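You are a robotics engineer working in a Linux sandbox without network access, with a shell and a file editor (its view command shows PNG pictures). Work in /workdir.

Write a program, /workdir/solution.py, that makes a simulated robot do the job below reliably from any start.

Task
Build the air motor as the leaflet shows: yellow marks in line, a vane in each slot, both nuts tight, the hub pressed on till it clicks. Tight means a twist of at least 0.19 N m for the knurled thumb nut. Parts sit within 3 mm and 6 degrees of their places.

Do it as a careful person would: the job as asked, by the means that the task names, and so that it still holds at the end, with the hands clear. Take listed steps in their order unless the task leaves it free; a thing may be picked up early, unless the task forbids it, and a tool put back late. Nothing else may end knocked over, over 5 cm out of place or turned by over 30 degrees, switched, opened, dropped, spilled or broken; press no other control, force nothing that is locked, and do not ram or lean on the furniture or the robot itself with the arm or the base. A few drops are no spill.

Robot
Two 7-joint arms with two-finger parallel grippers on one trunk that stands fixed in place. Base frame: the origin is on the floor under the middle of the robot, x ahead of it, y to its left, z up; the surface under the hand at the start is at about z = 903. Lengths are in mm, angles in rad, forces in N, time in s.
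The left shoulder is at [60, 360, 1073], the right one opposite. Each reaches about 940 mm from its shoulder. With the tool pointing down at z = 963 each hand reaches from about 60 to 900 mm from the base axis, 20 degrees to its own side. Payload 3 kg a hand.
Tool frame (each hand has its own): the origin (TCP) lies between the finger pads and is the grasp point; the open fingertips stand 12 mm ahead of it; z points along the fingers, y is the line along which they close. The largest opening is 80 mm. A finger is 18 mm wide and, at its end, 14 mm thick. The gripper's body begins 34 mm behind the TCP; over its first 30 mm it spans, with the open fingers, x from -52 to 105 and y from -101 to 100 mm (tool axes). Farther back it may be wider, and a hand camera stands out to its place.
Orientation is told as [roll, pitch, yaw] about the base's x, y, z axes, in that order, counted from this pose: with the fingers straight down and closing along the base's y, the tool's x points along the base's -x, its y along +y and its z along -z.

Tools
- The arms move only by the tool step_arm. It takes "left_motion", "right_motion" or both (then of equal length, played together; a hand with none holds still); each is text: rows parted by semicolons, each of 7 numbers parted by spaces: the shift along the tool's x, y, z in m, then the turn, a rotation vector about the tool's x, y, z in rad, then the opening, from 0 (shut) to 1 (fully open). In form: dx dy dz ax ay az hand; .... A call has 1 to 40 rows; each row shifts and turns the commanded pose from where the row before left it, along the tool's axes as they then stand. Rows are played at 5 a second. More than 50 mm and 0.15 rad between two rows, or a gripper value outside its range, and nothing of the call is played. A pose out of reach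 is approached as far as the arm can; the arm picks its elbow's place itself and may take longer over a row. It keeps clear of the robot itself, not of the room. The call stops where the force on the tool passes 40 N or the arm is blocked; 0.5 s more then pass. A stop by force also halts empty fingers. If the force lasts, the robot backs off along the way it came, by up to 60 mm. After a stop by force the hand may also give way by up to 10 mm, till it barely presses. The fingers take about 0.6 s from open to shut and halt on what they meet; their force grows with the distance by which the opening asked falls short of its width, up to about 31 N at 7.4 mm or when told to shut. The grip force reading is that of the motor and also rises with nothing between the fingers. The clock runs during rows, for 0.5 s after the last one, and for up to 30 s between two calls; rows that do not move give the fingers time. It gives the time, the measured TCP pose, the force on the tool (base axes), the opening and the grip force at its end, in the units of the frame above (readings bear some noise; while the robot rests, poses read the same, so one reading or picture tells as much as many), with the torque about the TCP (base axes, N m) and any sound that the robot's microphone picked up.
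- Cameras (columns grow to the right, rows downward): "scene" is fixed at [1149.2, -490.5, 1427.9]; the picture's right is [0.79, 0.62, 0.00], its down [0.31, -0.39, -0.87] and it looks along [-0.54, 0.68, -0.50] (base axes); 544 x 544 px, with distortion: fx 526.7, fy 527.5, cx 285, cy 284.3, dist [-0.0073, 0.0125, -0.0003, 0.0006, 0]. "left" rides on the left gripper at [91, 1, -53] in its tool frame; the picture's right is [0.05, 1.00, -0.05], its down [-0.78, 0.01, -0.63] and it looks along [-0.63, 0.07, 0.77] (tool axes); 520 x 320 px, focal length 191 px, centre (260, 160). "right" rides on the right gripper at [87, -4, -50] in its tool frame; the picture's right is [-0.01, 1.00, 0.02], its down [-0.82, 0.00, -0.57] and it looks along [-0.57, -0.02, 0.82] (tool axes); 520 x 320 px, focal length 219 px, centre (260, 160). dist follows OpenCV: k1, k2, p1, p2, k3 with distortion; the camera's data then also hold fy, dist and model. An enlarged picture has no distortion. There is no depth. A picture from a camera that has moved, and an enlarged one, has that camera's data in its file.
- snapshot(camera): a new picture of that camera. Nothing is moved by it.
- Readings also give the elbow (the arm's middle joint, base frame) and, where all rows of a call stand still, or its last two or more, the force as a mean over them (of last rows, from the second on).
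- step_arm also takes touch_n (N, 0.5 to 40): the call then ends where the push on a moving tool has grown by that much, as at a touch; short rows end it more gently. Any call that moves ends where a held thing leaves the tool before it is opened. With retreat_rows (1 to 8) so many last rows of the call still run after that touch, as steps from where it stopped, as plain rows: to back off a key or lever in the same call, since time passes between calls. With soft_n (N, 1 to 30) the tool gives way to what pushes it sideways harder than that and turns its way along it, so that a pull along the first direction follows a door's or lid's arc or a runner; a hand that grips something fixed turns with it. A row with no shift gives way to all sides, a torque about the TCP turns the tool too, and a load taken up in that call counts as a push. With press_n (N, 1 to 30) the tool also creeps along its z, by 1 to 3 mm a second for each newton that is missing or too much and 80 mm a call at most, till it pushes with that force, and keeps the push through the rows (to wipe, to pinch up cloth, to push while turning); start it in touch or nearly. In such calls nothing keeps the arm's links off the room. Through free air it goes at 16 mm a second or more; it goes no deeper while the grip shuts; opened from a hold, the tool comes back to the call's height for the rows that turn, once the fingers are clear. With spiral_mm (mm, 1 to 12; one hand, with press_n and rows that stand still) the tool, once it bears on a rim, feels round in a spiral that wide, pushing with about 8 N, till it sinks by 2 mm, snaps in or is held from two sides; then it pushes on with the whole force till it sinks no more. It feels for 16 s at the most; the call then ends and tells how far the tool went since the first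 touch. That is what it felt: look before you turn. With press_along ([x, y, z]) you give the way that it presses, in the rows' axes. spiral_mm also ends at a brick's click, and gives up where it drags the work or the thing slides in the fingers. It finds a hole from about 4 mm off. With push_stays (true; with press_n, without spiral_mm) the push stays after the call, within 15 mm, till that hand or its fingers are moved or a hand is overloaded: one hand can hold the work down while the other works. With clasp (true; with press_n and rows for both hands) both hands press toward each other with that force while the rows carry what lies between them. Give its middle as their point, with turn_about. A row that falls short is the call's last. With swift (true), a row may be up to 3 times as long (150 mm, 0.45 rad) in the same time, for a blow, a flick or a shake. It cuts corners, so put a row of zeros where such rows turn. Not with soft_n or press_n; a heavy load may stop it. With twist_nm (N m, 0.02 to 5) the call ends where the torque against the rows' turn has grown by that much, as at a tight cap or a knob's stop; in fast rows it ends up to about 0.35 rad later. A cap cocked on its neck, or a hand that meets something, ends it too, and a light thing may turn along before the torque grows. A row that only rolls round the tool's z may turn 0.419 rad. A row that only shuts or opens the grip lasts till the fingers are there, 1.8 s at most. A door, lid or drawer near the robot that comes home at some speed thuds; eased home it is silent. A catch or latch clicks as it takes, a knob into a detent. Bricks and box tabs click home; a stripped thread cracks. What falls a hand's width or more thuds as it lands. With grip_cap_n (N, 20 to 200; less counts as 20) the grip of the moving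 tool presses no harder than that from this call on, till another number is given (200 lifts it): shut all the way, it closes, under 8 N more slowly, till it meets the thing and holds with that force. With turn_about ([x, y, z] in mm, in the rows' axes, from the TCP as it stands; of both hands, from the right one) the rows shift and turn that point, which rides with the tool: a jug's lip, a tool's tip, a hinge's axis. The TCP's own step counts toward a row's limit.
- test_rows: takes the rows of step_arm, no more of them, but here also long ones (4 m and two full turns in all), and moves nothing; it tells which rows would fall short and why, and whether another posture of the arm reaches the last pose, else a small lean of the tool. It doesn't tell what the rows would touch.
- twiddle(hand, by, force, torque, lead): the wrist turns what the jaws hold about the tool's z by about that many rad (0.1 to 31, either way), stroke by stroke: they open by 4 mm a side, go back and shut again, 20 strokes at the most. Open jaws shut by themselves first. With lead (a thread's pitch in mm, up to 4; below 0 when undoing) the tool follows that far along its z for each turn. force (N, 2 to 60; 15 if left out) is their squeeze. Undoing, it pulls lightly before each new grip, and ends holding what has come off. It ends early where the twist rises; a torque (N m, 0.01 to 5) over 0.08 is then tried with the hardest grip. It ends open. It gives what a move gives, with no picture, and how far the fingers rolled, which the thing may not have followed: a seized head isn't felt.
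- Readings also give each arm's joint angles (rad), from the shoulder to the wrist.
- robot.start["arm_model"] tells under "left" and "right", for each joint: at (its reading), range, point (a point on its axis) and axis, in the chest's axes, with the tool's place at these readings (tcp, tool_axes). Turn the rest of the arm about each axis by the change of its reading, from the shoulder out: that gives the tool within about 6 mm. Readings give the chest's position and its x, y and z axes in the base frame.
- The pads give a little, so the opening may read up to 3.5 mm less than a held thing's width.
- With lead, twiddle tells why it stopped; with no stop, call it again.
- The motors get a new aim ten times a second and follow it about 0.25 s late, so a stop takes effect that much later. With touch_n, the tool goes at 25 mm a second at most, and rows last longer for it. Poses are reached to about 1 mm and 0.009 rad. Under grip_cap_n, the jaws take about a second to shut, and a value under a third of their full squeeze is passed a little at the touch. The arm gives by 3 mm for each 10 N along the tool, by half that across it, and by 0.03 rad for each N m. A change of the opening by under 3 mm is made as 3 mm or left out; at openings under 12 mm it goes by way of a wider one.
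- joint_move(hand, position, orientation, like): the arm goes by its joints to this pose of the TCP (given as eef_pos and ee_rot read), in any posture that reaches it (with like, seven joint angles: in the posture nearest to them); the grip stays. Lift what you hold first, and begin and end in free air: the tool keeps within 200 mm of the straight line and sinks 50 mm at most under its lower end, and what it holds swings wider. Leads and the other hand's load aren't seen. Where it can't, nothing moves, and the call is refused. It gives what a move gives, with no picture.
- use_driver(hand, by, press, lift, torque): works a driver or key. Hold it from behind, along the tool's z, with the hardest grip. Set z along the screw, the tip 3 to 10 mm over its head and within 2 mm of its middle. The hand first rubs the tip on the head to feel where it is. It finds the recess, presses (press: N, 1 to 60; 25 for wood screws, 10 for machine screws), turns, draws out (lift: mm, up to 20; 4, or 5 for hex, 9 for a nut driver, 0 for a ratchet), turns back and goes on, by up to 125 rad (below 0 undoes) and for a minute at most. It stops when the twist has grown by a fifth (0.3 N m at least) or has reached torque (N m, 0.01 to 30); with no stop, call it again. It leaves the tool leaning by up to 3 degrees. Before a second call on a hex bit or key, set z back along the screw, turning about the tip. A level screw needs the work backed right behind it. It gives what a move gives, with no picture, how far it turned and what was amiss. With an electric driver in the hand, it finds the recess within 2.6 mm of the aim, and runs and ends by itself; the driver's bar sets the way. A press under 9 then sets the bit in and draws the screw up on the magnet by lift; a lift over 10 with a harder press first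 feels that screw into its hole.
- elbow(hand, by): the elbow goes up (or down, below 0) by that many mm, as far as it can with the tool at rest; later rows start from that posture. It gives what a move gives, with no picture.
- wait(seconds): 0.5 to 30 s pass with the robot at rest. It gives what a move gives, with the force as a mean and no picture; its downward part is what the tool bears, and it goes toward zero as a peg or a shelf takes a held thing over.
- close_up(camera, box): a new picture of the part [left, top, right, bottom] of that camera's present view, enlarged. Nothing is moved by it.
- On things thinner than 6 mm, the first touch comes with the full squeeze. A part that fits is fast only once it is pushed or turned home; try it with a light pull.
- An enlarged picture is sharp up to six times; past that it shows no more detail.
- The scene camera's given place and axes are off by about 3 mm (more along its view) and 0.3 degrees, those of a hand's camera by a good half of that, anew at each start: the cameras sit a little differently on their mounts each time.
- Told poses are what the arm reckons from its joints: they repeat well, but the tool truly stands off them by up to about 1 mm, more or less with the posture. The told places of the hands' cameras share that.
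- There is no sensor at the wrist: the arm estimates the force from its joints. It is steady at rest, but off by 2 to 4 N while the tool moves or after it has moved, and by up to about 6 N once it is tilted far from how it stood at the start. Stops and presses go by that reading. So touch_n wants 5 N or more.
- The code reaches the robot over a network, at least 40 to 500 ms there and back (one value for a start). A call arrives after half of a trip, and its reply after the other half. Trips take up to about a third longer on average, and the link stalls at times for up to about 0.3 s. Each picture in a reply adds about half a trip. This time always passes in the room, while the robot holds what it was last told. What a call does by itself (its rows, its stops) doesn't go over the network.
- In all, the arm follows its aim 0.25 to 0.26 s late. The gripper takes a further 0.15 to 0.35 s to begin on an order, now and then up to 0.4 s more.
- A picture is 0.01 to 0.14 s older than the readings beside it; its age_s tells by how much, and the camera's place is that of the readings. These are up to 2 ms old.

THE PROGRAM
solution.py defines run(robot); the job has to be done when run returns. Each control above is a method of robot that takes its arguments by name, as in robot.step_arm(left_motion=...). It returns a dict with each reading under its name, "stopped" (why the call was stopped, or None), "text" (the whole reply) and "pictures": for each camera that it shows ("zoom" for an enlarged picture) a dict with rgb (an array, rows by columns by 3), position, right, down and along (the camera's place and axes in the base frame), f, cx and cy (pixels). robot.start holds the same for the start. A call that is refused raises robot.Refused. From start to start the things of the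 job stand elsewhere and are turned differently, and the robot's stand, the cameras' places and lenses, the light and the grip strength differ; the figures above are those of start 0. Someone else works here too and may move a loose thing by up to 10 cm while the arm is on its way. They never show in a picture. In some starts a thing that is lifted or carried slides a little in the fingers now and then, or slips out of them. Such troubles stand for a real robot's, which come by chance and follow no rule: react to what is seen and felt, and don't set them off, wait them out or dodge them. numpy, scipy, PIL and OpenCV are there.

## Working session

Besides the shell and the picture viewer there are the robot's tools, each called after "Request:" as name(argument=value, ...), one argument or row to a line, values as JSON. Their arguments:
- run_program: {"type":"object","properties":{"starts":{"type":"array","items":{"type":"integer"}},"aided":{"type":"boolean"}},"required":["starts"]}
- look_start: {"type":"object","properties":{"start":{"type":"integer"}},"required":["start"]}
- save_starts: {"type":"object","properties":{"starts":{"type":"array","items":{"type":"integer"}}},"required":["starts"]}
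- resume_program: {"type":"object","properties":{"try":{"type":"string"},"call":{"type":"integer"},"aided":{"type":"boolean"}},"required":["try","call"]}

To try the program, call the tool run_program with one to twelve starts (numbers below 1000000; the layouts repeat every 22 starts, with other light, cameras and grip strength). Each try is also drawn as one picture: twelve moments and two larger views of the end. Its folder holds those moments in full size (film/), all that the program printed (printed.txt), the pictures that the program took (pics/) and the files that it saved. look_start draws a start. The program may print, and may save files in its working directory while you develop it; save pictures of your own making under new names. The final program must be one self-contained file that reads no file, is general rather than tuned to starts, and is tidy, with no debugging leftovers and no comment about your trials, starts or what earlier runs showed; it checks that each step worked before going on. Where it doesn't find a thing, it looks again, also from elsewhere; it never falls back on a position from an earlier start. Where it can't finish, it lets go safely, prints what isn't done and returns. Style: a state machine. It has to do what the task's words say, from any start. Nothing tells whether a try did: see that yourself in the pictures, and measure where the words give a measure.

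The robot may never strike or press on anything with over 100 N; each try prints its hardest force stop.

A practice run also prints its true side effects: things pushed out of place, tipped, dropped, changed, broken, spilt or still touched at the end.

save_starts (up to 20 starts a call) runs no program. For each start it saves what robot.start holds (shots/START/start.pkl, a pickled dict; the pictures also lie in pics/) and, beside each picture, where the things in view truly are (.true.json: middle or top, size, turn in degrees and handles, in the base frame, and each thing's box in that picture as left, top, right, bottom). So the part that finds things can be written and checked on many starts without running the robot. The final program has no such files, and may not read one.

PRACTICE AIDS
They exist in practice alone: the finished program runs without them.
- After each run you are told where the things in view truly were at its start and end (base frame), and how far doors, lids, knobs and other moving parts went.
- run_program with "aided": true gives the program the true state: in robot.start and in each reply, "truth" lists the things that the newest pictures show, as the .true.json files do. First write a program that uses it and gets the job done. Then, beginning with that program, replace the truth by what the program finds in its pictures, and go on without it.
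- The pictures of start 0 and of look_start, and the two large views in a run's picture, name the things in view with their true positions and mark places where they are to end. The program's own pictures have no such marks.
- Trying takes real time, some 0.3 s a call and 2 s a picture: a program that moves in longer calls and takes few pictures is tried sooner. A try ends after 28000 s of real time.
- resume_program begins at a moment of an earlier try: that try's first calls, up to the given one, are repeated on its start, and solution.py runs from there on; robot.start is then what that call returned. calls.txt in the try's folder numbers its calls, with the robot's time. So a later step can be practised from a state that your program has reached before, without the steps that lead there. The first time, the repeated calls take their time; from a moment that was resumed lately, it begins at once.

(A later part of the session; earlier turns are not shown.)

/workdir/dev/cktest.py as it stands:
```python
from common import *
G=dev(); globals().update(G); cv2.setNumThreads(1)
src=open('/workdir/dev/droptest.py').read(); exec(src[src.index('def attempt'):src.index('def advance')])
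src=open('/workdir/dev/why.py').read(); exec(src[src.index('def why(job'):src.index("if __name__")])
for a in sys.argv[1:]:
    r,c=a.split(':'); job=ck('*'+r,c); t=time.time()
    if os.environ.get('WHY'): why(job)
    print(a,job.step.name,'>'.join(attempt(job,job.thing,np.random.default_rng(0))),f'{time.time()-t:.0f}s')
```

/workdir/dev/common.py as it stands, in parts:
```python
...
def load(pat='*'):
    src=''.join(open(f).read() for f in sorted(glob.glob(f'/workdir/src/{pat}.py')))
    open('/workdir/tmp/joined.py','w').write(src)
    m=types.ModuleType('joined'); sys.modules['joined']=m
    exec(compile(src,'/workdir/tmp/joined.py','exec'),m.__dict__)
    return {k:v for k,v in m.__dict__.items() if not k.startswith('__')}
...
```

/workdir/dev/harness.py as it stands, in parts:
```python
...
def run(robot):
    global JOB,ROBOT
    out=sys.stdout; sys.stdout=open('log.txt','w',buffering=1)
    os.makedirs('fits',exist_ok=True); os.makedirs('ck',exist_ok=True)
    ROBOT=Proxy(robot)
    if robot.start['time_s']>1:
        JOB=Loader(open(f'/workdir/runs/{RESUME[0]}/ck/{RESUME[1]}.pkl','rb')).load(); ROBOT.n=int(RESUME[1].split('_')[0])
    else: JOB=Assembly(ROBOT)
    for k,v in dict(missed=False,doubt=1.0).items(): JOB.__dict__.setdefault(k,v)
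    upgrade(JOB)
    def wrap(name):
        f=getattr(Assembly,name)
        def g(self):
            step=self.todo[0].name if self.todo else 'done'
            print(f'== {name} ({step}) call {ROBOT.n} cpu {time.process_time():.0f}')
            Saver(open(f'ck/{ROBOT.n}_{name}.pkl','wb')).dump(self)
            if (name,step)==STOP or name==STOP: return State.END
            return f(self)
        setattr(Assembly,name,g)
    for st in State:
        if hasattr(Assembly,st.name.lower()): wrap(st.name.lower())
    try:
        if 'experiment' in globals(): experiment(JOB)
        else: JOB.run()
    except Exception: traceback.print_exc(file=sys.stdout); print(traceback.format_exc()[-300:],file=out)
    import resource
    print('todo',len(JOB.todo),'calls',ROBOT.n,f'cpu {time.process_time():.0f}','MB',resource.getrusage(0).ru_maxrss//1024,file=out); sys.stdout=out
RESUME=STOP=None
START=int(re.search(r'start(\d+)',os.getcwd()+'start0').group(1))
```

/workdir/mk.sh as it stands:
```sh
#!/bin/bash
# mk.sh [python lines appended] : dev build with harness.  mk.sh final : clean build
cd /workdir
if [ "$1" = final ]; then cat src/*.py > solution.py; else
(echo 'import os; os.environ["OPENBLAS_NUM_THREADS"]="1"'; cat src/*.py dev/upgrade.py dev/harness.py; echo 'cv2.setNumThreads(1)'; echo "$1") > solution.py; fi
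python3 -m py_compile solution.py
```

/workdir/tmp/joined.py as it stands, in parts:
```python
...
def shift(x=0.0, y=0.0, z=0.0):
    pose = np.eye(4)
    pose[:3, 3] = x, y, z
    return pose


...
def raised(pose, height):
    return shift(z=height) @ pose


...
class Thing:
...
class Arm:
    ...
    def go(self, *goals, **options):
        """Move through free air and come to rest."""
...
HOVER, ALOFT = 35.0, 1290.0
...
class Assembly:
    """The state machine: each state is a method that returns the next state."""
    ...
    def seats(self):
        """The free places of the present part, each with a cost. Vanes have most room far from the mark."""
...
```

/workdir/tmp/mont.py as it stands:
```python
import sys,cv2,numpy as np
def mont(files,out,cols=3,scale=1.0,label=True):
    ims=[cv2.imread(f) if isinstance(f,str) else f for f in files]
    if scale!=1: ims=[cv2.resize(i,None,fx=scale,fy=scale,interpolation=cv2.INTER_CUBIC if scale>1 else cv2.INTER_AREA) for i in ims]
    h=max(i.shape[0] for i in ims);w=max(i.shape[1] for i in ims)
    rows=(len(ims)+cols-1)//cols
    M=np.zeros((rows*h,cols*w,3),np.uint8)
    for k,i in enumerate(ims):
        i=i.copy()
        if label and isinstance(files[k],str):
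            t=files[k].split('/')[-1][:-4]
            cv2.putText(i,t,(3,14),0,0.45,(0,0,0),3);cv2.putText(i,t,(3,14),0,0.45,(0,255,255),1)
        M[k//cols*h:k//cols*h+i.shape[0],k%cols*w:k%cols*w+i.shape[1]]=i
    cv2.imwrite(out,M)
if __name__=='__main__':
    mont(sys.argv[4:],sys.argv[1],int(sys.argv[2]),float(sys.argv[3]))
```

```bash
cd /workdir && cat dev/droptest.py dev/why.py dev/common.py dev/upgrade.py dev/findtest.py; cat src/b_parts.py; cat runs/040_start2350/pics/153_zoom.json
```

```text
from plantest import *
def attempt(job,th,rng,most=5):
    b=job.bench; o=[]; job.thing=th
    for k in range(most+1):
        try:
            st=job.plan()
            if st is State.TURN_ROTOR:
                e=min(job.seats(),key=lambda e:e[1]); job.bench.spin_rotor(wrapped(yaw_of(b.base.pose[:3,1])-yaw_of(e[0][:3,0]))); continue
            if st is not State.GRASP: return o+['SEAT']
        except Setback: return o+['NONE']
        p=job.way; o.append(f"t{np.degrees(tilt_of(th.pose)):.0f}:{p.arm.name[0]}{p.cost:.0f}"+f"(w{p.grip.width:.0f}s{np.degrees(p.grip.skew):.0f})"*int(p.grip.cost>=2))
        held=shift(*rng.normal(0,[.6,.2,.6]))@turn(*rng.normal(0,.012,3))@inverse(p.grip.pose)
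        re,_=plan_delivery(b,p.arm,th,held,p.grip.release,p.goals)
        if np.isinf(re.cost): return o+['BAD']
        if p.goals.on_motor: return o
        th.pose=p.goals.poses[re.index]; th.pose=settled(b,th)
    return o+['LOOP']
def advance(job):
    b=job.bench; th=b.likeliest(job.step.kind)[0]; th.pose=min(job.seats(),key=lambda s:s[1])[0]; b.leads.remove(th); b.built.append(th); job.todo.pop(0)
def dropped(seed):
    rng=np.random.default_rng(seed); job=world(seed%22); b=job.bench
    kinds=os.environ.get('KINDS')
    while True:
        k=rng.integers(12)
        if not kinds or STEPS[k].kind in kinds: break
    for _ in range(k): advance(job)
    th=b.likeliest(job.step.kind)[0]; a=th.middle; c=b.base.pose[:3,3]
    while True:
        p=a+(c-a)*rng.uniform(0,1)+rng.normal(0,30,3)
        A=attitudes_of(th.kind); A=turn(z=rng.uniform(0,6.28))@A[rng.integers(len(A))]
        P=resting(th.shape,A,p*[1,1,0]); rel=Relief(b,p,130,0.9,th); sk=carry(P,th.shape.skin)
        h=rel.under(sk)[:,2]; low=sk[:,2]<1.5; z=np.median(h[low])
        if (h-sk[:,2]).max()<z+0.5 and np.mean(h[low]>z-1)>0.8 and b.beyond_board(p)<40: break
    th.pose=raised(P,z); return job,th,rng
if __name__=='__main__':
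    for seed in map(int,sys.argv[1:]):
        job,th,rng=dropped(seed); t=time.time(); at=carry(inverse(job.bench.base.pose),th.middle).round().astype(int)
        o=attempt(job,th,rng)
        if o[-1].isupper() or len(o)>3 or os.environ.get('ALL'): print(seed,f'L{seed%22}',job.step.name,at,'>'.join(o),f'{time.time()-t:.0f}s',flush=True)
from plantest import *
def upto(n,kind,which=None):
    job=world(n); b=job.bench
    while job.step.kind!=kind:
        th=b.likeliest(job.step.kind)[0]; th.pose=min(job.seats(),key=lambda s:s[1])[0]; b.leads.remove(th); b.built.append(th); job.todo.pop(0)
    job.thing=max(b.likeliest(kind),key=lambda t:tilt_of(t.pose)); return job
def why(job):
    b,thing=job.bench,job.thing
    print(' ',thing.kind,thing.middle,'axis',thing.pose[:3,2],'x',thing.pose[:3,0],'dist',[round(length((thing.middle-a.chain.shoulder)[:2])) for a in job.arms])
    pl=Planner(b,job.arms,thing); rows=[]
    for g,(P,c) in zip(pl.grips,map(pl.rolled,pl.grips)):
        k=np.isfinite(slant_cost(P)); P,c=P[k],c[k]
        if not len(P): continue
        sh={"fingers":fingers(g.opening),"palm":PALM,"wrist":WRIST}
        H=np.array([rel.headroom(P,sh[part].skin)-below for part,rel,below,cost in pl.site.tests[:4]]).T
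        lack=np.maximum(-H,0).sum(1)
        for a in job.arms:
            if length((thing.middle-a.chain.shoulder)[:2])>1000: continue
            r=pl.site.best_reach(a,P,np.where(lack<25,lack,np.inf),HOVER)
            if np.isfinite(r.cost): rows.append((r.cost,f"{a.name[0]} lack {r.cost:.1f} wr/palm/fing/clut{H[r.index].round(1)} w{g.width:.0f} d{g.depth} at{carry(g.pose,(0,0,g.depth)).round()} skew{np.degrees(g.skew):.0f} roll{np.degrees(c[r.index]/5):.0f} z{r.pose[:3,2]} x{r.pose[:3,0]}"))
    for r in sorted(rows)[:4]: print('  ',r[1])
    for a in job.arms:
        d=unit((thing.middle-a.chain.shoulder)*[1,1,0]); L=np.arange(0,80,5)
        P=np.array([turned(shift(*thing.middle+35*UP)@turn(z=yaw_of(d))@DOWN,np.cross(d,UP)*np.radians(l)) for l in L])
        print('  ',a.name,'dir',d[:2],'leans',L[a.chain.postures(P)[1]])
def whyplace(job):
    b,thing=job.bench,job.thing; G=job.goals(); pl=Planner(b,job.arms,thing); site=Site(b,G.poses[0,:3,3],thing); rows=[]
    print('  seat',G.poses[0,:3,3],[round(length((G.poses[0,:3,3]-a.chain.shoulder)[:2])) for a in job.arms])
    for i,g in enumerate(pl.grips):
        P=G.poses@g.pose; P=P[np.isfinite(slant_cost(P,G.steepest))]
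        if not len(P) or g.skew: continue
        sh={"fingers":fingers(g.release),"palm":PALM,"wrist":WRIST}
        H=np.array([rel.headroom(P,sh[part].skin)-below for part,rel,below,cost in site.tests[:4]]).T
        lack=np.maximum(-H,0).sum(1)
        for a,pk in zip(job.arms,pl.pick(i)):
            r=site.best_reach(a,P,np.where(lack<25,lack,np.inf),G.rise)
            if np.isfinite(r.cost): rows.append((r.cost+20*np.isinf(pk.cost),f"{a.name[0]} place lack {r.cost:.1f} {H[r.index].round(1)} pick {pk.cost:.1f} d{g.depth} at{carry(g.pose,(0,0,g.depth)).round()} z{r.pose[:3,2]} x{r.pose[:3,0]}"))
    rows.sort()
    for r in rows[:3]+[r for r in rows if 'inf' in r[1]][:2]: print('  ',r[1])
if __name__=='__main__':
    for a in sys.argv[1:]:
        n,k=a.split(':'); print(a); j=upto(int(n),k); why(j); os.environ.get('PLACE') and whyplace(j)
import os,sys,pickle,glob,json,re,time
os.environ['OPENBLAS_NUM_THREADS']='1'
sys.path.insert(0,'/workdir/tmp')
from mont import mont
import types
def load(pat='*'):
    src=''.join(open(f).read() for f in sorted(glob.glob(f'/workdir/src/{pat}.py')))
    open('/workdir/tmp/joined.py','w').write(src)
    m=types.ModuleType('joined'); sys.modules['joined']=m
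    exec(compile(src,'/workdir/tmp/joined.py','exec'),m.__dict__)
    return {k:v for k,v in m.__dict__.items() if not k.startswith('__')}
import numpy as np,cv2
np.set_printoptions(precision=2,suppress=True,linewidth=200)
def draw(view,items,im=None,others=(),step=1.0,size=1.0):
    im=np.ascontiguousarray(view.rgb[...,::-1].clip(0,255).astype('u1')) if im is None else im
    for k,(shape,pose) in enumerate(items):
        for q in view.project(view.outline(shape,pose,step,others,size)[0]):
            if np.abs(q).max()<2000: cv2.circle(im,tuple(int(x) for x in np.round(q*16)),9,(0,255,0),-1,cv2.LINE_AA,4)
    return im
NAMES={'ball bearing':'bearing','slotted rotor':'rotor','red motor cylinder':'cylinder','rotor vane':'vane','motor end plate':'plate','knurled thumb nut':'nut','orange drive hub':'hub','air motor base':'base'}
def truth_of(n):
    n%=22
    th={(t['name'],tuple(t['centre'])):t for c in ['scene','right','left'] for t in json.load(open(f'/workdir/shots/{n}/pics/000_{c}.true.json'))['things']}
    b=sorted([np.array(k[1]) for k in th if 'bearing' in k[0]],key=lambda p:p[1])
    cy=[t for t in th.values() if 'cylinder' in t['name']][0]
    u=(b[1]-b[0])/np.linalg.norm(b[1]-b[0]); s=cy['size'][0]/104; v=np.array([u[1],-u[0],0])
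    base=b[0]+s*(-129.5*u+110*v-np.array([0,0,11]))
    return dict(base=base,yaw=np.arctan2(-u[1],-u[0]),s=s,things=[dict(t,kind=NAMES[t['name']]) for t in th.values() if t['name'] in NAMES and t['name']!='air motor base'])
def dev():
    """joined source + checkpoint loader + view loader"""
    G=load('*')
    class L(pickle.Unpickler):
        def persistent_load(s,p):
            k,_,n=p.partition(':')
            return {'robot':lambda:None,'none':lambda:None,'state':lambda:G['State'].__members__.get(n),'class':lambda:G[n],'step':lambda:[x for x in G['STEPS'] if x.name==n][0]}[k]()
    exec(open('/workdir/dev/upgrade.py').read(),G)
    def ck(run,name): return G['upgrade'](L(open(glob.glob(f'/workdir/runs/{run}/ck/{name}*.pkl')[0],'rb')).load())
    def entries(run):
        out=[]
        with open(glob.glob(f'/workdir/runs/{run}/views.pkl')[0],'rb') as f:
            while True:
                try: out.append(pickle.load(f))
                except EOFError: return out
    def view(e):
        return G['View'](dict(e,rgb=cv2.imdecode(e['png'],1)),e['pose'],[(G['fingers'](round(e['width'])),e['tool'])])
    G.update(ck=ck,entries=entries,mkview=view); return G
def upgrade(job):
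    b=job.bench
    if b is not None and 'fixtures' not in b.__dict__:
        new=Bench(b.base.pose,b.size)
        for k in ('fixtures','board','board_half','board_top','table_top'): setattr(b,k,getattr(new,k))
    return job
"""redo the first survey and the INSPECT states of earlier runs:  findtest.py START.."""
from common import *
globals().update(dev()); cv2.setNumThreads(1)
for a in sys.argv[1:]:
    run=sorted(glob.glob(f'/workdir/runs/*_start{a}'))[0].split('/')[-1] if '_' not in a else a
    n=int(run.split('start')[1]); T=truth_of(n); E=entries(run)
    names=sorted((os.path.basename(f)[:-4] for f in glob.glob(f'/workdir/runs/{run}/ck/*')),key=lambda s:int(s.split('_')[0]))
    if not os.environ.get('INSPECT'):
        job=ck(run,[s for s in names if 'survey' in s][0]); b=job.bench
        tiles=[mkview(e) for e in [e for e in E if e['state']=='SURVEY'][:30] if e['f']>300]
        b.grey=board_colour(b,tiles); out=[]; t=time.time(); take_stock(b,job.area,tiles,None)
        for kind in KIT:
            tr=[x for x in T['things'] if x['kind']==kind]; F=sorted([l for l in b.leads if l.kind==kind],key=lambda l:-l.merit)
            d=[min(length(th.middle-x['centre']) for x in tr) for th in F]
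            true=[(i,th) for i,th in enumerate(F) if d[i]<7]; false=[th.merit for i,th in enumerate(F) if d[i]>=7]
            out.append(f"{kind[:3]} "+' '.join(f"{th.merit*100:.0f}"+(f"#{i+1}" if i>=len(tr) else '') for i,th in true)+' MISS'*(len(tr)-len(true))+f"/{max(false+[0])*100:.0f}")
        print(n,f'{time.time()-t:.0f}s',' | '.join(out),flush=True)
    else:
        log=open(f'/workdir/runs/{run}/log.txt').read(); out=[]
        for s in names:
            if 'inspect' not in s: continue
            c=int(s.split('_')[0]); m=re.search(rf'== inspect \(.*?\) call {c} .*\n(?:  .*\n)*?  fit\d+ INSPECT \w+ ([\d.]+)',log)
            if not m: continue
            job=ck(run,s); b=job.bench; kind=job.step.kind
            if kind not in os.environ['INSPECT']: continue
            th=min(b.likeliest(kind),key=lambda lead:(lead.refusals,level_gap(lead.pose,job.area.centre)))
            V=[mkview(e) for e in E if e['n']>c and e['state']=='INSPECT'][:2] if 0 else [mkview(e) for e in [e for e in E if e['n']>c and e['state']=='INSPECT'][:2]]
            f=Finder(b,kind,V,th.middle,th).find(Area(shift(*th.middle),(10,10)),1,True,[th.pose])
            out.append(f"{kind[0]}{float(m.group(1))*100:.0f}>{(f[0].merit if f else 0)*100:.0f}")
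        print(n,' '.join(out),flush=True)


# ---------------------------------------------------------------- the gripper

FINGERTIP, TIP_EDGE = 12.0, 8.0
WIDEST = 80.0
PALM = Shape([Block(18.5, 101, -58, -34, 4), Block(26, 103, -75, -58, 8), Block(31, 104, -106, -75, 10),
              Block(17, 16.5, -80, -45, at=(-36, 0)), Block(14, 14, -90, -50, at=(96, 0)),
              Block(48, 14, -104, -64, at=(70, 0))], step=7.0)
WRIST = Shape([rod(46, -170, -106), rod(60, -270, -170), Block(32, 102, -160, -106, 20)], step=15.0)


@lru_cache(maxsize=None)
def fingers(opening):
    sections = [(8.8, 0, 14.4, -5.5, 9.5), (6.8, 0, 14.4, 9.5, FINGERTIP), (9.3, 8.3, 19.0, -11, -5.5),
                (9.8, 11, 22.5, -17, -11), (10.6, 11, 26.4, -34, -17)]
    return Shape([Block(half, (outer - inner) / 2, low, high, at=(0, side * (opening + inner + outer) / 2))
                  for side in (-1, 1) for half, inner, outer, low, high in sections], step=3.5)


def fingertip_edges(opening):
    """The edges of the fingertips as the hand's own camera sees them."""
    edges = [[(8.66, 9.43, -4.5), (8.66, 9.43, 7)], [(8.66, 14.35, -4.5), (8.66, 14.35, 7)],
             [(8.66, 2, -5.52), (8.66, 14, -5.52)], [(-8.66, 1.5, -5.52), (-8.66, 7.7, -5.52)],
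             [(-8, 8.29, -5.52), (8, 8.29, -5.52)], [(6.7, 1.5, 11.32), (6.7, 13.5, 11.32)]]
    cores = [Block(1, 1, -1, 0, at=(0, side * (opening / 2 + 5))) for side in (-1, 1)]
    return Shape(cores, [(np.array(edge) + [0, opening / 2, 0]) * [1, side, 1] for edge in edges for side in (-1, 1)])


# ---------------------------------------------------------------- the kit, at its nominal size

KIT = {"cylinder": 1, "plate": 1, "bearing": 2, "hub": 1, "vane": 4, "rotor": 1, "nut": 2}
REVERSIBLE = ("vane", "bearing")  # these fit either way up
TABLE_HEIGHT = 901.0
BOARD_CENTRE, BOARD_HALF, BOARD_THICKNESS = np.array([0.0, -30.0]), np.array([280.0, 120.0]), 12.0
STUD_X, STUD_TOP = 40.0, 99.0
DECK, CYLINDER_TOP, PLATE_TOP, POCKET_DEPTH = 32.0, 71.7, 84.7, 8.0
ROTOR_FOOT, ROTOR_FACE, ROTOR_LENGTH = 24.2, 46.8, 79.0
SHAFT_TOP = ROTOR_FOOT + ROTOR_LENGTH
VANE_RADIUS, HUB_BORE = 14.7, 14.0


def kit_shapes(size):
    """Every shape stands on its own z = 0; the yellow marks face its -y."""
    studs = [(side * STUD_X, 0) for side in (-1, 1)]
    quarters = np.arange(4) * np.pi / 2

    def slab(low, high):
        return Block(52, 28, low, high, 7.4)

    foot, deck = Block(84.4, 51.4, 0, 16), slab(16, DECK)
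    stripe = [[(x, -28, DECK), (x, -28, 16), (x, -48, 16)] for x in (-4.1, 4.1)]
    base = ([foot, deck, *(rod(3, DECK, STUD_TOP, at) for at in studs)],
            [foot.rim(0), foot.rim(16), deck.rim(16), deck.rim(DECK), ring(15.3, DECK), *stripe])

    bearing = [rod(13.9, 0, 7.9)], [ring(13.8, 0), *(ring(r, 7.9) for r in (13.8, 11.74, 8.03, 6.85))]

    slots = [line for side in (-1, 1) for line in (
        [(8, side * 3.05, ROTOR_FACE), (19.5, side * 3.05, ROTOR_FACE)],
        [(8, side * 2.25, 7.8), (19.5, side * 2.25, 7.8)],
        [(19.9, side * 2.25, 7.8), (19.9, side * 2.25, ROTOR_FACE - 1)])]
    rotor = ([rod(19.96, 7.8, ROTOR_FACE), rod(6, 0, ROTOR_LENGTH)],
             [ring(4.8, 0), ring(6, 1.2), ring(4.8, ROTOR_LENGTH), ring(6, ROTOR_LENGTH - 1.2),
              *(ring(19.96, z, start=a + 0.17, end=a + 1.4) for a in quarters for z in (7.8, ROTOR_FACE)),
              *(carry(turn(z=a), line) for a in quarters for line in slots)])

    body = slab(0, 39.7)
    faces = [line for z in (0, 39.7) for line in (body.rim(z), ring(22.5, z, (0, 2.3)), *(ring(4.47, z, at) for at in studs))]
    cylinder = [body], [*faces, *([(x, -28, 0), (x, -28, 39.7), (x, -23.5, 39.7)] for x in (-4.1, 4.1))]

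    blade = Block(6.1, 1.92, 0, 38.6)
    vane = [blade], [blade.rim(0), blade.rim(38.6)]

    lid = slab(0, 13)
    plate = [lid], [lid.rim(0), lid.rim(13), ring(15.3, 13), ring(7, 0), *(ring(3.3, z, at) for at in studs for z in (0, 13))]

    nut = ([rod(11.6, 5.2, 15.7), rod(6.9, 0, 5.2)],
           [ring(11.6, 15.7), ring(11.6, 5.2), ring(6.9, 0), ring(3.3, 0), ring(3.3, 15.7)])

    dogs = [Block(2.66, 3, 23.55, 29.75, at=(7.32, 0), yaw=k * 2 * np.pi / 3) for k in range(3)]
    hub = ([rod(10.95, 0, 23.55), *dogs],
           [ring(10.95, 0), ring(10.95, 23.55), ring(7.3, 0), *(dog.rim(29.75) for dog in dogs)])

    holders = [Block(11, 2.4, 0, 11, at=(x, y)) for x in (-67.5, -22.5, 22.5, 67.5) for y in (-114.6, -105.4)]
    pegs = [rod(radius, 0, top, (x, -110)) for x in (-200, -130) for radius, top in ((9, 7), (4.5, 11))]
    rests = [rod(11.3, 0, 8.3, (-135, -30)), *(Block(3.5, 20, 0, 7.7, at=(x, 25)) for x in (155, 235))]
    air_ports = [Block(11, 7, 16, 31, at=(x, 0)) for x in (-63, 63)]

    drawn = dict(base=base, bearing=bearing, rotor=rotor, cylinder=cylinder, vane=vane, plate=plate, nut=nut, hub=hub,
                 fixtures=(holders + pegs + rests + air_ports, []))
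    return {name: Shape([block.scaled(size) for block in blocks], [np.array(line) * size for line in lines])
            for name, (blocks, lines) in drawn.items()}
{"position": [577.5, 124.3, 1298.8], "right": [0.072, 0.9972, 0.0178], "down": [0.9011, -0.0727, 0.4274], "along": [0.4276, -0.0147, -0.9038], "f": 675.4, "cx": 272.0, "cy": 377.6, "age_s": 0.019}
```

```bash
cd /workdir && P=runs/040_start2350/pics && python3 tmp/mont.py tmp/m.png 3 1 $P/153_zoom.png $P/154_zoom.png $P/160_zoom.png $P/226_zoom.png $P/235_zoom.png $P/424_zoom.png $P/430_zoom.png $P/432_zoom.png $P/438_zoom.png
```

```text
(no output)
```

View /workdir/tmp/m.png

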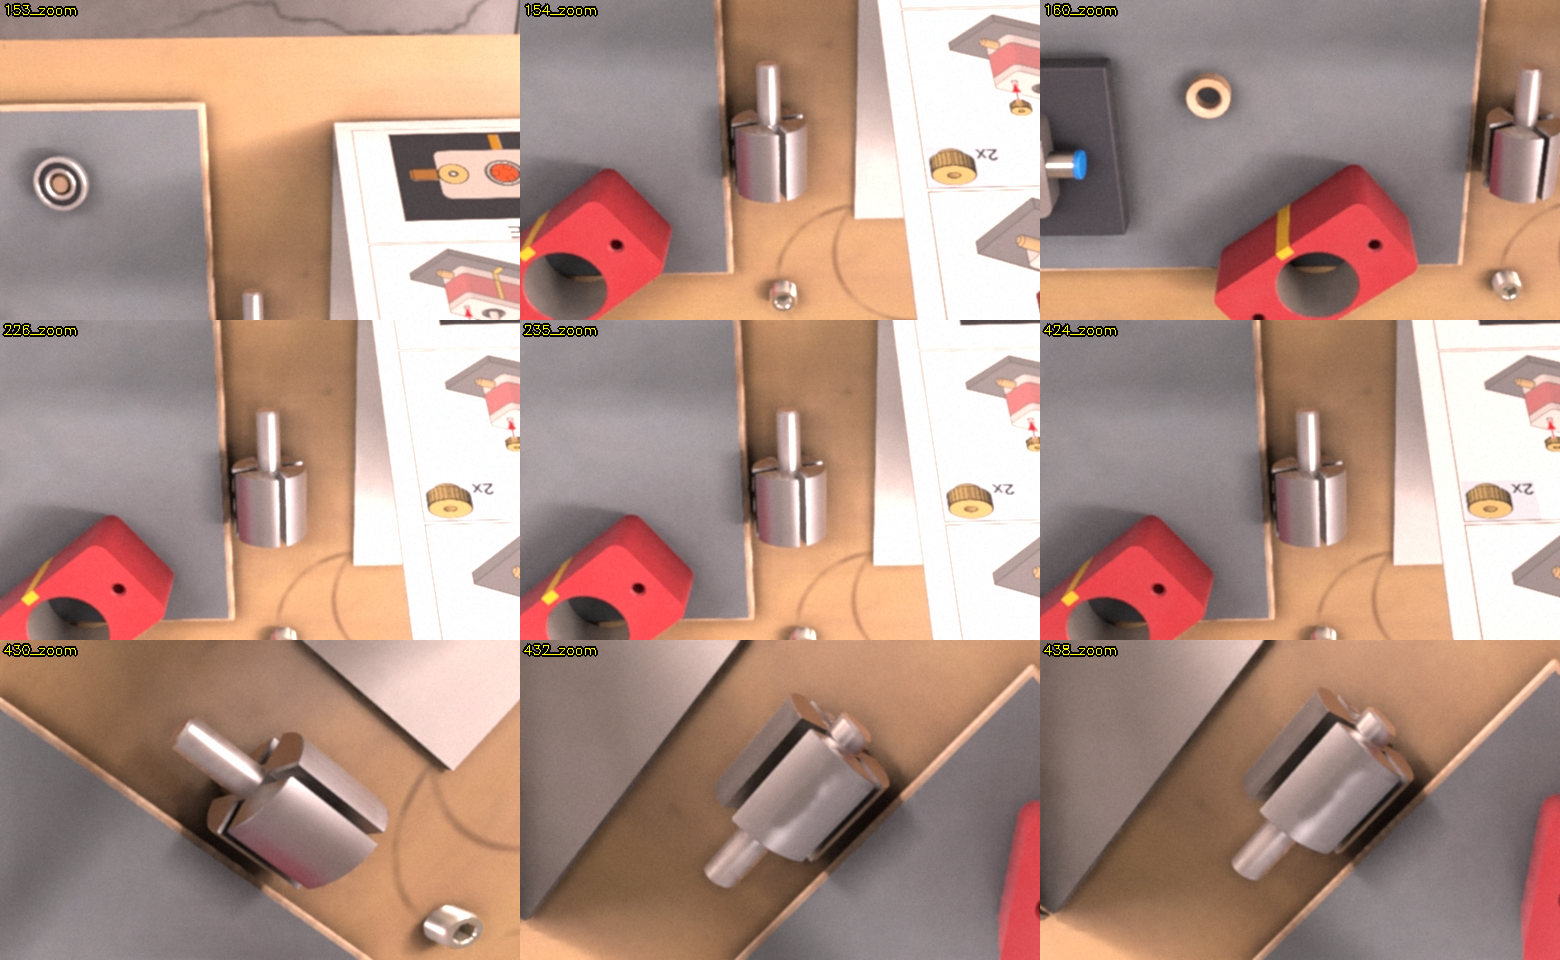

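```bash
cd /workdir && cp solution.py tmp/solution_ctx11_final.py && python3 - <<'E'
s=open('dev/harness.py').read()
s=s.replace("if robot.start['time_s']>1:\n","if robot.start['time_s']>1 and RESUME:\n")
open('dev/harness.py','w').write(s)
E
./mk.sh "MAXWALL=1500; MAXCALLS=130; STOP='plan'
_fb=Assembly.find_base
def _fb2(self):
    r=_fb(self); b=self.bench
    b.built.append(Thing('bearing',b.shapes['bearing'],self.seats()[0][0])); self.todo.pop(0); return r
Assembly.find_base=_fb2
_rise=Assembly.rise
def _rise2(self):
    a=self.arms[0]; a.go(raised(a.aim,150)); a.go(shift(-100,0,ALOFT-a.aim[2,3])@a.aim); return _rise(self)
Assembly.rise=_rise2
"
```

```text
(no output)
```

Request:
resume_program(
  try="040_start2350",
  call=125,
)

```text
start 2350: the program crashed; ended at 313 s after 0 calls; force stops 0; side effects: none; picture: runs/041_start2350/film.png
truly, at the start (base frame, mm): ball bearing middle [627.0, -61.0, 922.0], turned -94.0 degrees; ball bearing middle [631.0, 8.0, 922.0], turned -94.0 degrees; slotted rotor middle [644.0, 70.0, 950.0], turned -94.0 degrees; red motor cylinder middle [806.0, -13.0, 931.0], turned -56.0 degrees; rotor vane middle [618.0, -100.0, 931.0], turned 74.0 degrees; rotor vane middle [606.0, -190.0, 931.0], turned 85.0 degrees; rotor vane middle [623.0, -230.0, 931.0], turned 91.0 degrees; rotor vane middle [619.0, -279.0, 931.0], turned 97.0 degrees; motor end plate middle [750.0, -373.0, 924.0], turned -89.0 degrees; knurled thumb nut middle [818.0, -348.0, 910.0], turned -43.0 degrees; knurled thumb nut middle [579.0, -231.0, 919.0], turned 90.0 degrees; orange drive hub middle [587.0, -123.0, 922.0], turned 62.0 degrees; vice jaw middle [535.0, -625.0, 969.0], slid to 0.0 (shut 0.0, open 80.0);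 vice screw bar middle [460.0, -620.0, 946.0], turned to 0.0 degrees (shut 0.0, open 200.0); motor leaflet middle [721.0, 364.0, 1032.0], turned -93.0 degrees; motor kit board middle [697.0, -195.0, 911.0], turned -94.0 degrees
truly, at the end (base frame, mm): ball bearing middle [728.0, -197.0, 939.0], turned -90.0 degrees; ball bearing middle [631.0, 8.0, 922.0], turned -151.0 degrees; slotted rotor middle [740.0, 104.0, 919.0], turned -94.0 degrees; red motor cylinder middle [806.0, -13.0, 931.0], turned -56.0 degrees; rotor vane middle [618.0, -100.0, 931.0], turned 74.0 degrees; rotor vane middle [606.0, -190.0, 931.0], turned 85.0 degrees; rotor vane middle [623.0, -230.0, 931.0], turned 91.0 degrees; rotor vane middle [619.0, -279.0, 931.0], turned 97.0 degrees; motor end plate middle [750.0, -373.0, 924.0], turned -89.0 degrees; knurled thumb nut middle [818.0, -348.0, 910.0], turned -43.0 degrees; knurled thumb nut middle [579.0, -231.0, 919.0], turned 90.0 degrees; orange drive hub middle [589.0, -122.0, 922.0], turned 24.0 degrees; air motor base middle [727.0, -197.0, 960.0], turned -94.0 degrees; motor kit board middle [698.0, -195.0, 911.0], turned -94.0 degrees; pipe plug middle [855.0, 102.0, 905.0], turned -88.0 degrees; pipe plug middle [917.0, 54.0, 905.0], turned -4.0 degrees
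truly, parts that move: vice jaw slides from 0 (shut) to 80 (open) mm: 0 at the start, 0 to 0 on the way, 0 at the end; vice screw bar turns from 0 (shut) to 200 (open) degrees: 0 at the start, 0 to 0 on the way, 0 at the end
Traceback (most recent call last):
  File "solution.py", line 2172, in run
    else: JOB=Assembly(ROBOT)
              ~~~~~~~~^^^^^^^
  File "solution.py", line 1588, in __init__
    self.arms = [Arm(robot, name) for name in ("left", "right")]
                 ~~~^^^^^^^^^^^^^
  File "solution.py", line 723, in __init__
    picture = robot.start["pictures"][name]
              ~~~~~~~~~~~~~~~~~~~~~~~^^^^^^
KeyError: 'left'
```

```bash
cd /workdir && python3 - <<'E'
s=open('dev/harness.py').read()
s=s.replace("    else: JOB=Assembly(ROBOT)\n","""    else:
        if robot.start['time_s']>1:
            ROBOT.start=dict(pickle.load(open(f'/workdir/shots/{START%22}/start.pkl','rb')),**robot.start)
            ROBOT.start['pictures']={n:robot.snapshot(camera=n)['pictures'][n] for n in('left','right')}
        JOB=Assembly(ROBOT)
""")
open('dev/harness.py','w').write(s)
E
cat > tmp/fresh.txt <<'E'
_fb=Assembly.find_base
def _fb2(self):
    r=_fb(self); b=self.bench
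    b.built.append(Thing('bearing',b.shapes['bearing'],self.seats()[0][0])); self.todo.pop(0); return r
Assembly.find_base=_fb2
_rise=Assembly.rise
def _rise2(self):
    a=self.arms[0]; a.go(raised(a.aim,150)); a.go(shift(-100,0,ALOFT-a.aim[2,3])@a.aim); return _rise(self)
Assembly.rise=_rise2
E
./mk.sh "MAXWALL=1500; MAXCALLS=130; STOP='plan'
$(cat tmp/fresh.txt)"
```

```text
(no output)
```

Request:
resume_program(
  try="040_start2350",
  call=125,
)

```text
start 2350: the program ran to its end; ended at 452 s after 66 calls; force stops 0; side effects: none; picture: runs/042_start2350/film.png
truly, at the start (base frame, mm): ball bearing middle [627.0, -61.0, 922.0], turned -94.0 degrees; ball bearing middle [631.0, 8.0, 922.0], turned -94.0 degrees; slotted rotor middle [644.0, 70.0, 950.0], turned -94.0 degrees; red motor cylinder middle [806.0, -13.0, 931.0], turned -56.0 degrees; rotor vane middle [618.0, -100.0, 931.0], turned 74.0 degrees; rotor vane middle [606.0, -190.0, 931.0], turned 85.0 degrees; rotor vane middle [623.0, -230.0, 931.0], turned 91.0 degrees; rotor vane middle [619.0, -279.0, 931.0], turned 97.0 degrees; motor end plate middle [750.0, -373.0, 924.0], turned -89.0 degrees; knurled thumb nut middle [818.0, -348.0, 910.0], turned -43.0 degrees; knurled thumb nut middle [579.0, -231.0, 919.0], turned 90.0 degrees; orange drive hub middle [587.0, -123.0, 922.0], turned 62.0 degrees; vice jaw middle [535.0, -625.0, 969.0], slid to 0.0 (shut 0.0, open 80.0); vice screw bar middle [460.0, -620.0, 946.0], turned to 0.0 degrees (shut 0.0, open 200.0); motor leaflet middle [721.0, 364.0, 1032.0], turned -93.0 degrees; motor kit board middle [697.0, -195.0, 911.0], turned -94.0 degrees
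truly, at the end (base frame, mm): ball bearing middle [728.0, -197.0, 939.0], turned -90.0 degrees; ball bearing middle [631.0, 8.0, 922.0], turned -151.0 degrees; slotted rotor middle [740.0, 104.0, 919.0], turned -94.0 degrees; red motor cylinder middle [806.0, -13.0, 931.0], turned -56.0 degrees; rotor vane middle [618.0, -100.0, 931.0], turned 74.0 degrees; rotor vane middle [606.0, -190.0, 931.0], turned 85.0 degrees; rotor vane middle [623.0, -230.0, 931.0], turned 91.0 degrees; rotor vane middle [619.0, -279.0, 931.0], turned 97.0 degrees; motor end plate middle [750.0, -373.0, 924.0], turned -89.0 degrees; knurled thumb nut middle [818.0, -348.0, 910.0], turned -43.0 degrees; knurled thumb nut middle [579.0, -231.0, 919.0], turned 90.0 degrees; orange drive hub middle [589.0, -122.0, 922.0], turned 24.0 degrees; pipe plug middle [855.0, 102.0, 905.0], turned -88.0 degrees; pipe plug middle [917.0, 54.0, 905.0], turned -4.0 degrees; pipe plug middle [904.0, 131.0, 905.0], turned -69.0 degrees; air motor base middle [727.0, -197.0, 960.0], turned -94.0 degrees
truly, parts that move: vice jaw slides from 0 (shut) to 80 (open) mm: 0 at the start, 0 to 0 on the way, 0 at the end; vice screw bar turns from 0 (shut) to 200 (open) degrees: 0 at the start, 0 to 0 on the way, 0 at the end
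todo 11 calls 64 cpu 121 MB 262
```

```bash
cd /workdir && cp tmp/solution_ctx11_final.py solution.py; grep -v '^  #' runs/042_start2350/log.txt | cut -c1-260; ls runs/042_start2350/ck; cd dev && WHY=1 python3 cktest.py 042_start2350:64_plan
```

```text
== rise (lower bearing) call 0 cpu 1
  fit001 calibrate [] sup 0.75 d[-0.01  0.32 -0.03] r[ 0.04 -0.01 -0.03] at[ 521.47  192.92 1288.17] tilt 180.0
  fit002 calibrate [] sup 0.78 d[ 0.07 -0.06  0.35] r[-0.05 -0.01  0.03] at[ 521.02 -187.1  1290.37] tilt 179.9
== find_base (lower bearing) call 6 cpu 1
  fit003 find_base ['base'] sup 0.71 d[0.19 0.05 1.16] r[-0.   0.  -0.3] at[ 727.1  -197.08  962.46] tilt 0.0 size 0.9918
== survey (rotor) call 17 cpu 8
  found cylinder 6s 0.79 [806. -14. 932.] t0 | 0.14 [782.  22. 932.] t1 | 0.08 [836. -61. 935.] t1
  found plate 8s 0.91 [ 751. -373.  925.] t6 | 0.36 [ 752. -335.  926.] t2 | 0.31 [ 748. -423.  925.] t2
  found bearing 4s 0.69 [632.   8. 923.] t2 | 0.27 [706. -62. 917.] t17 | 0.26 [897. 132. 915.] t5 | 0.23 [624. -63. 923.] t2 | 0.19 [ 579. -235.  923.] t9 | 0.18 [900. 133. 904.] t13
  found hub 16s 0.61 [ 590. -122.  922.] t90 | 0.18 [ 585. -111.  929.] t14 | 0.06 [ 585. -137.  924.] t88 | 0.04 [ 601. -128.  931.] t7 | 0.03 [ 580. -102.  913.] t84 | 0.01 [ 580. -126.  916.] t10
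  found vane 4s 0.72 [ 619. -101.  930.] t0 | 0.72 [ 624. -230.  931.] t1 | 0.71 [ 607. -190.  931.] t0 | 0.63 [ 620. -279.  932.] t0 | 0.39 [ 580. -123.  935.] t6 | 0.32 [ 596. -124.  929.] t10
  found rotor 47s 0.34 [743. 105. 916.] t91 | 0.24 [ 599. -216.  940.] t95 | 0.23 [ 741. -419.  935.] t99
  found nut 13s 0.55 [ 817. -349.  911.] t27 | 0.51 [ 580. -233.  918.] t11 | 0.40 [ 809. -346.  923.] t29 | 0.29 [706. -62. 920.] t29 | 0.25 [ 873. -476.  909.] t50 | 0.24 [ 621. -122.  925.] t73
== inspect (rotor) call 60 cpu 115
  found rotor 5s 0.64 [740. 104. 919.] t90
  fit004 INSPECT rotor 0.64
== plan (rotor) call 64 cpu 121
Not done: rotor, cylinder, vane 1, vane 2, vane 3, vane 4, end plate, upper bearing, nut 1, nut 2, hub
0_rise.pkl
17_survey.pkl
60_inspect.pkl
64_plan.pkl
6_find_base.pkl
  rotor [739.94 103.83 919.14] axis [-1.    0.07 -0.01] x [-0.07 -0.93  0.37] dist [727, 823]
   l lack 21.7 wr/palm/fing/clut[ 11.7 -15.5  -6.2  17.3] w12 d3.0 at[ 0.  0. 68.] skew45 roll16 z[ 0.63  0.55 -0.55] x[0.09 0.65 0.75]
   left dir [ 0.94 -0.35] leans [ 0  5 10 15 20 25 30 35 40 45 50]
   right dir [0.83 0.56] leans [10 15 20 25 30 35 40 45 50 55 60]
042_start2350:64_plan rotor NONE 13s
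```

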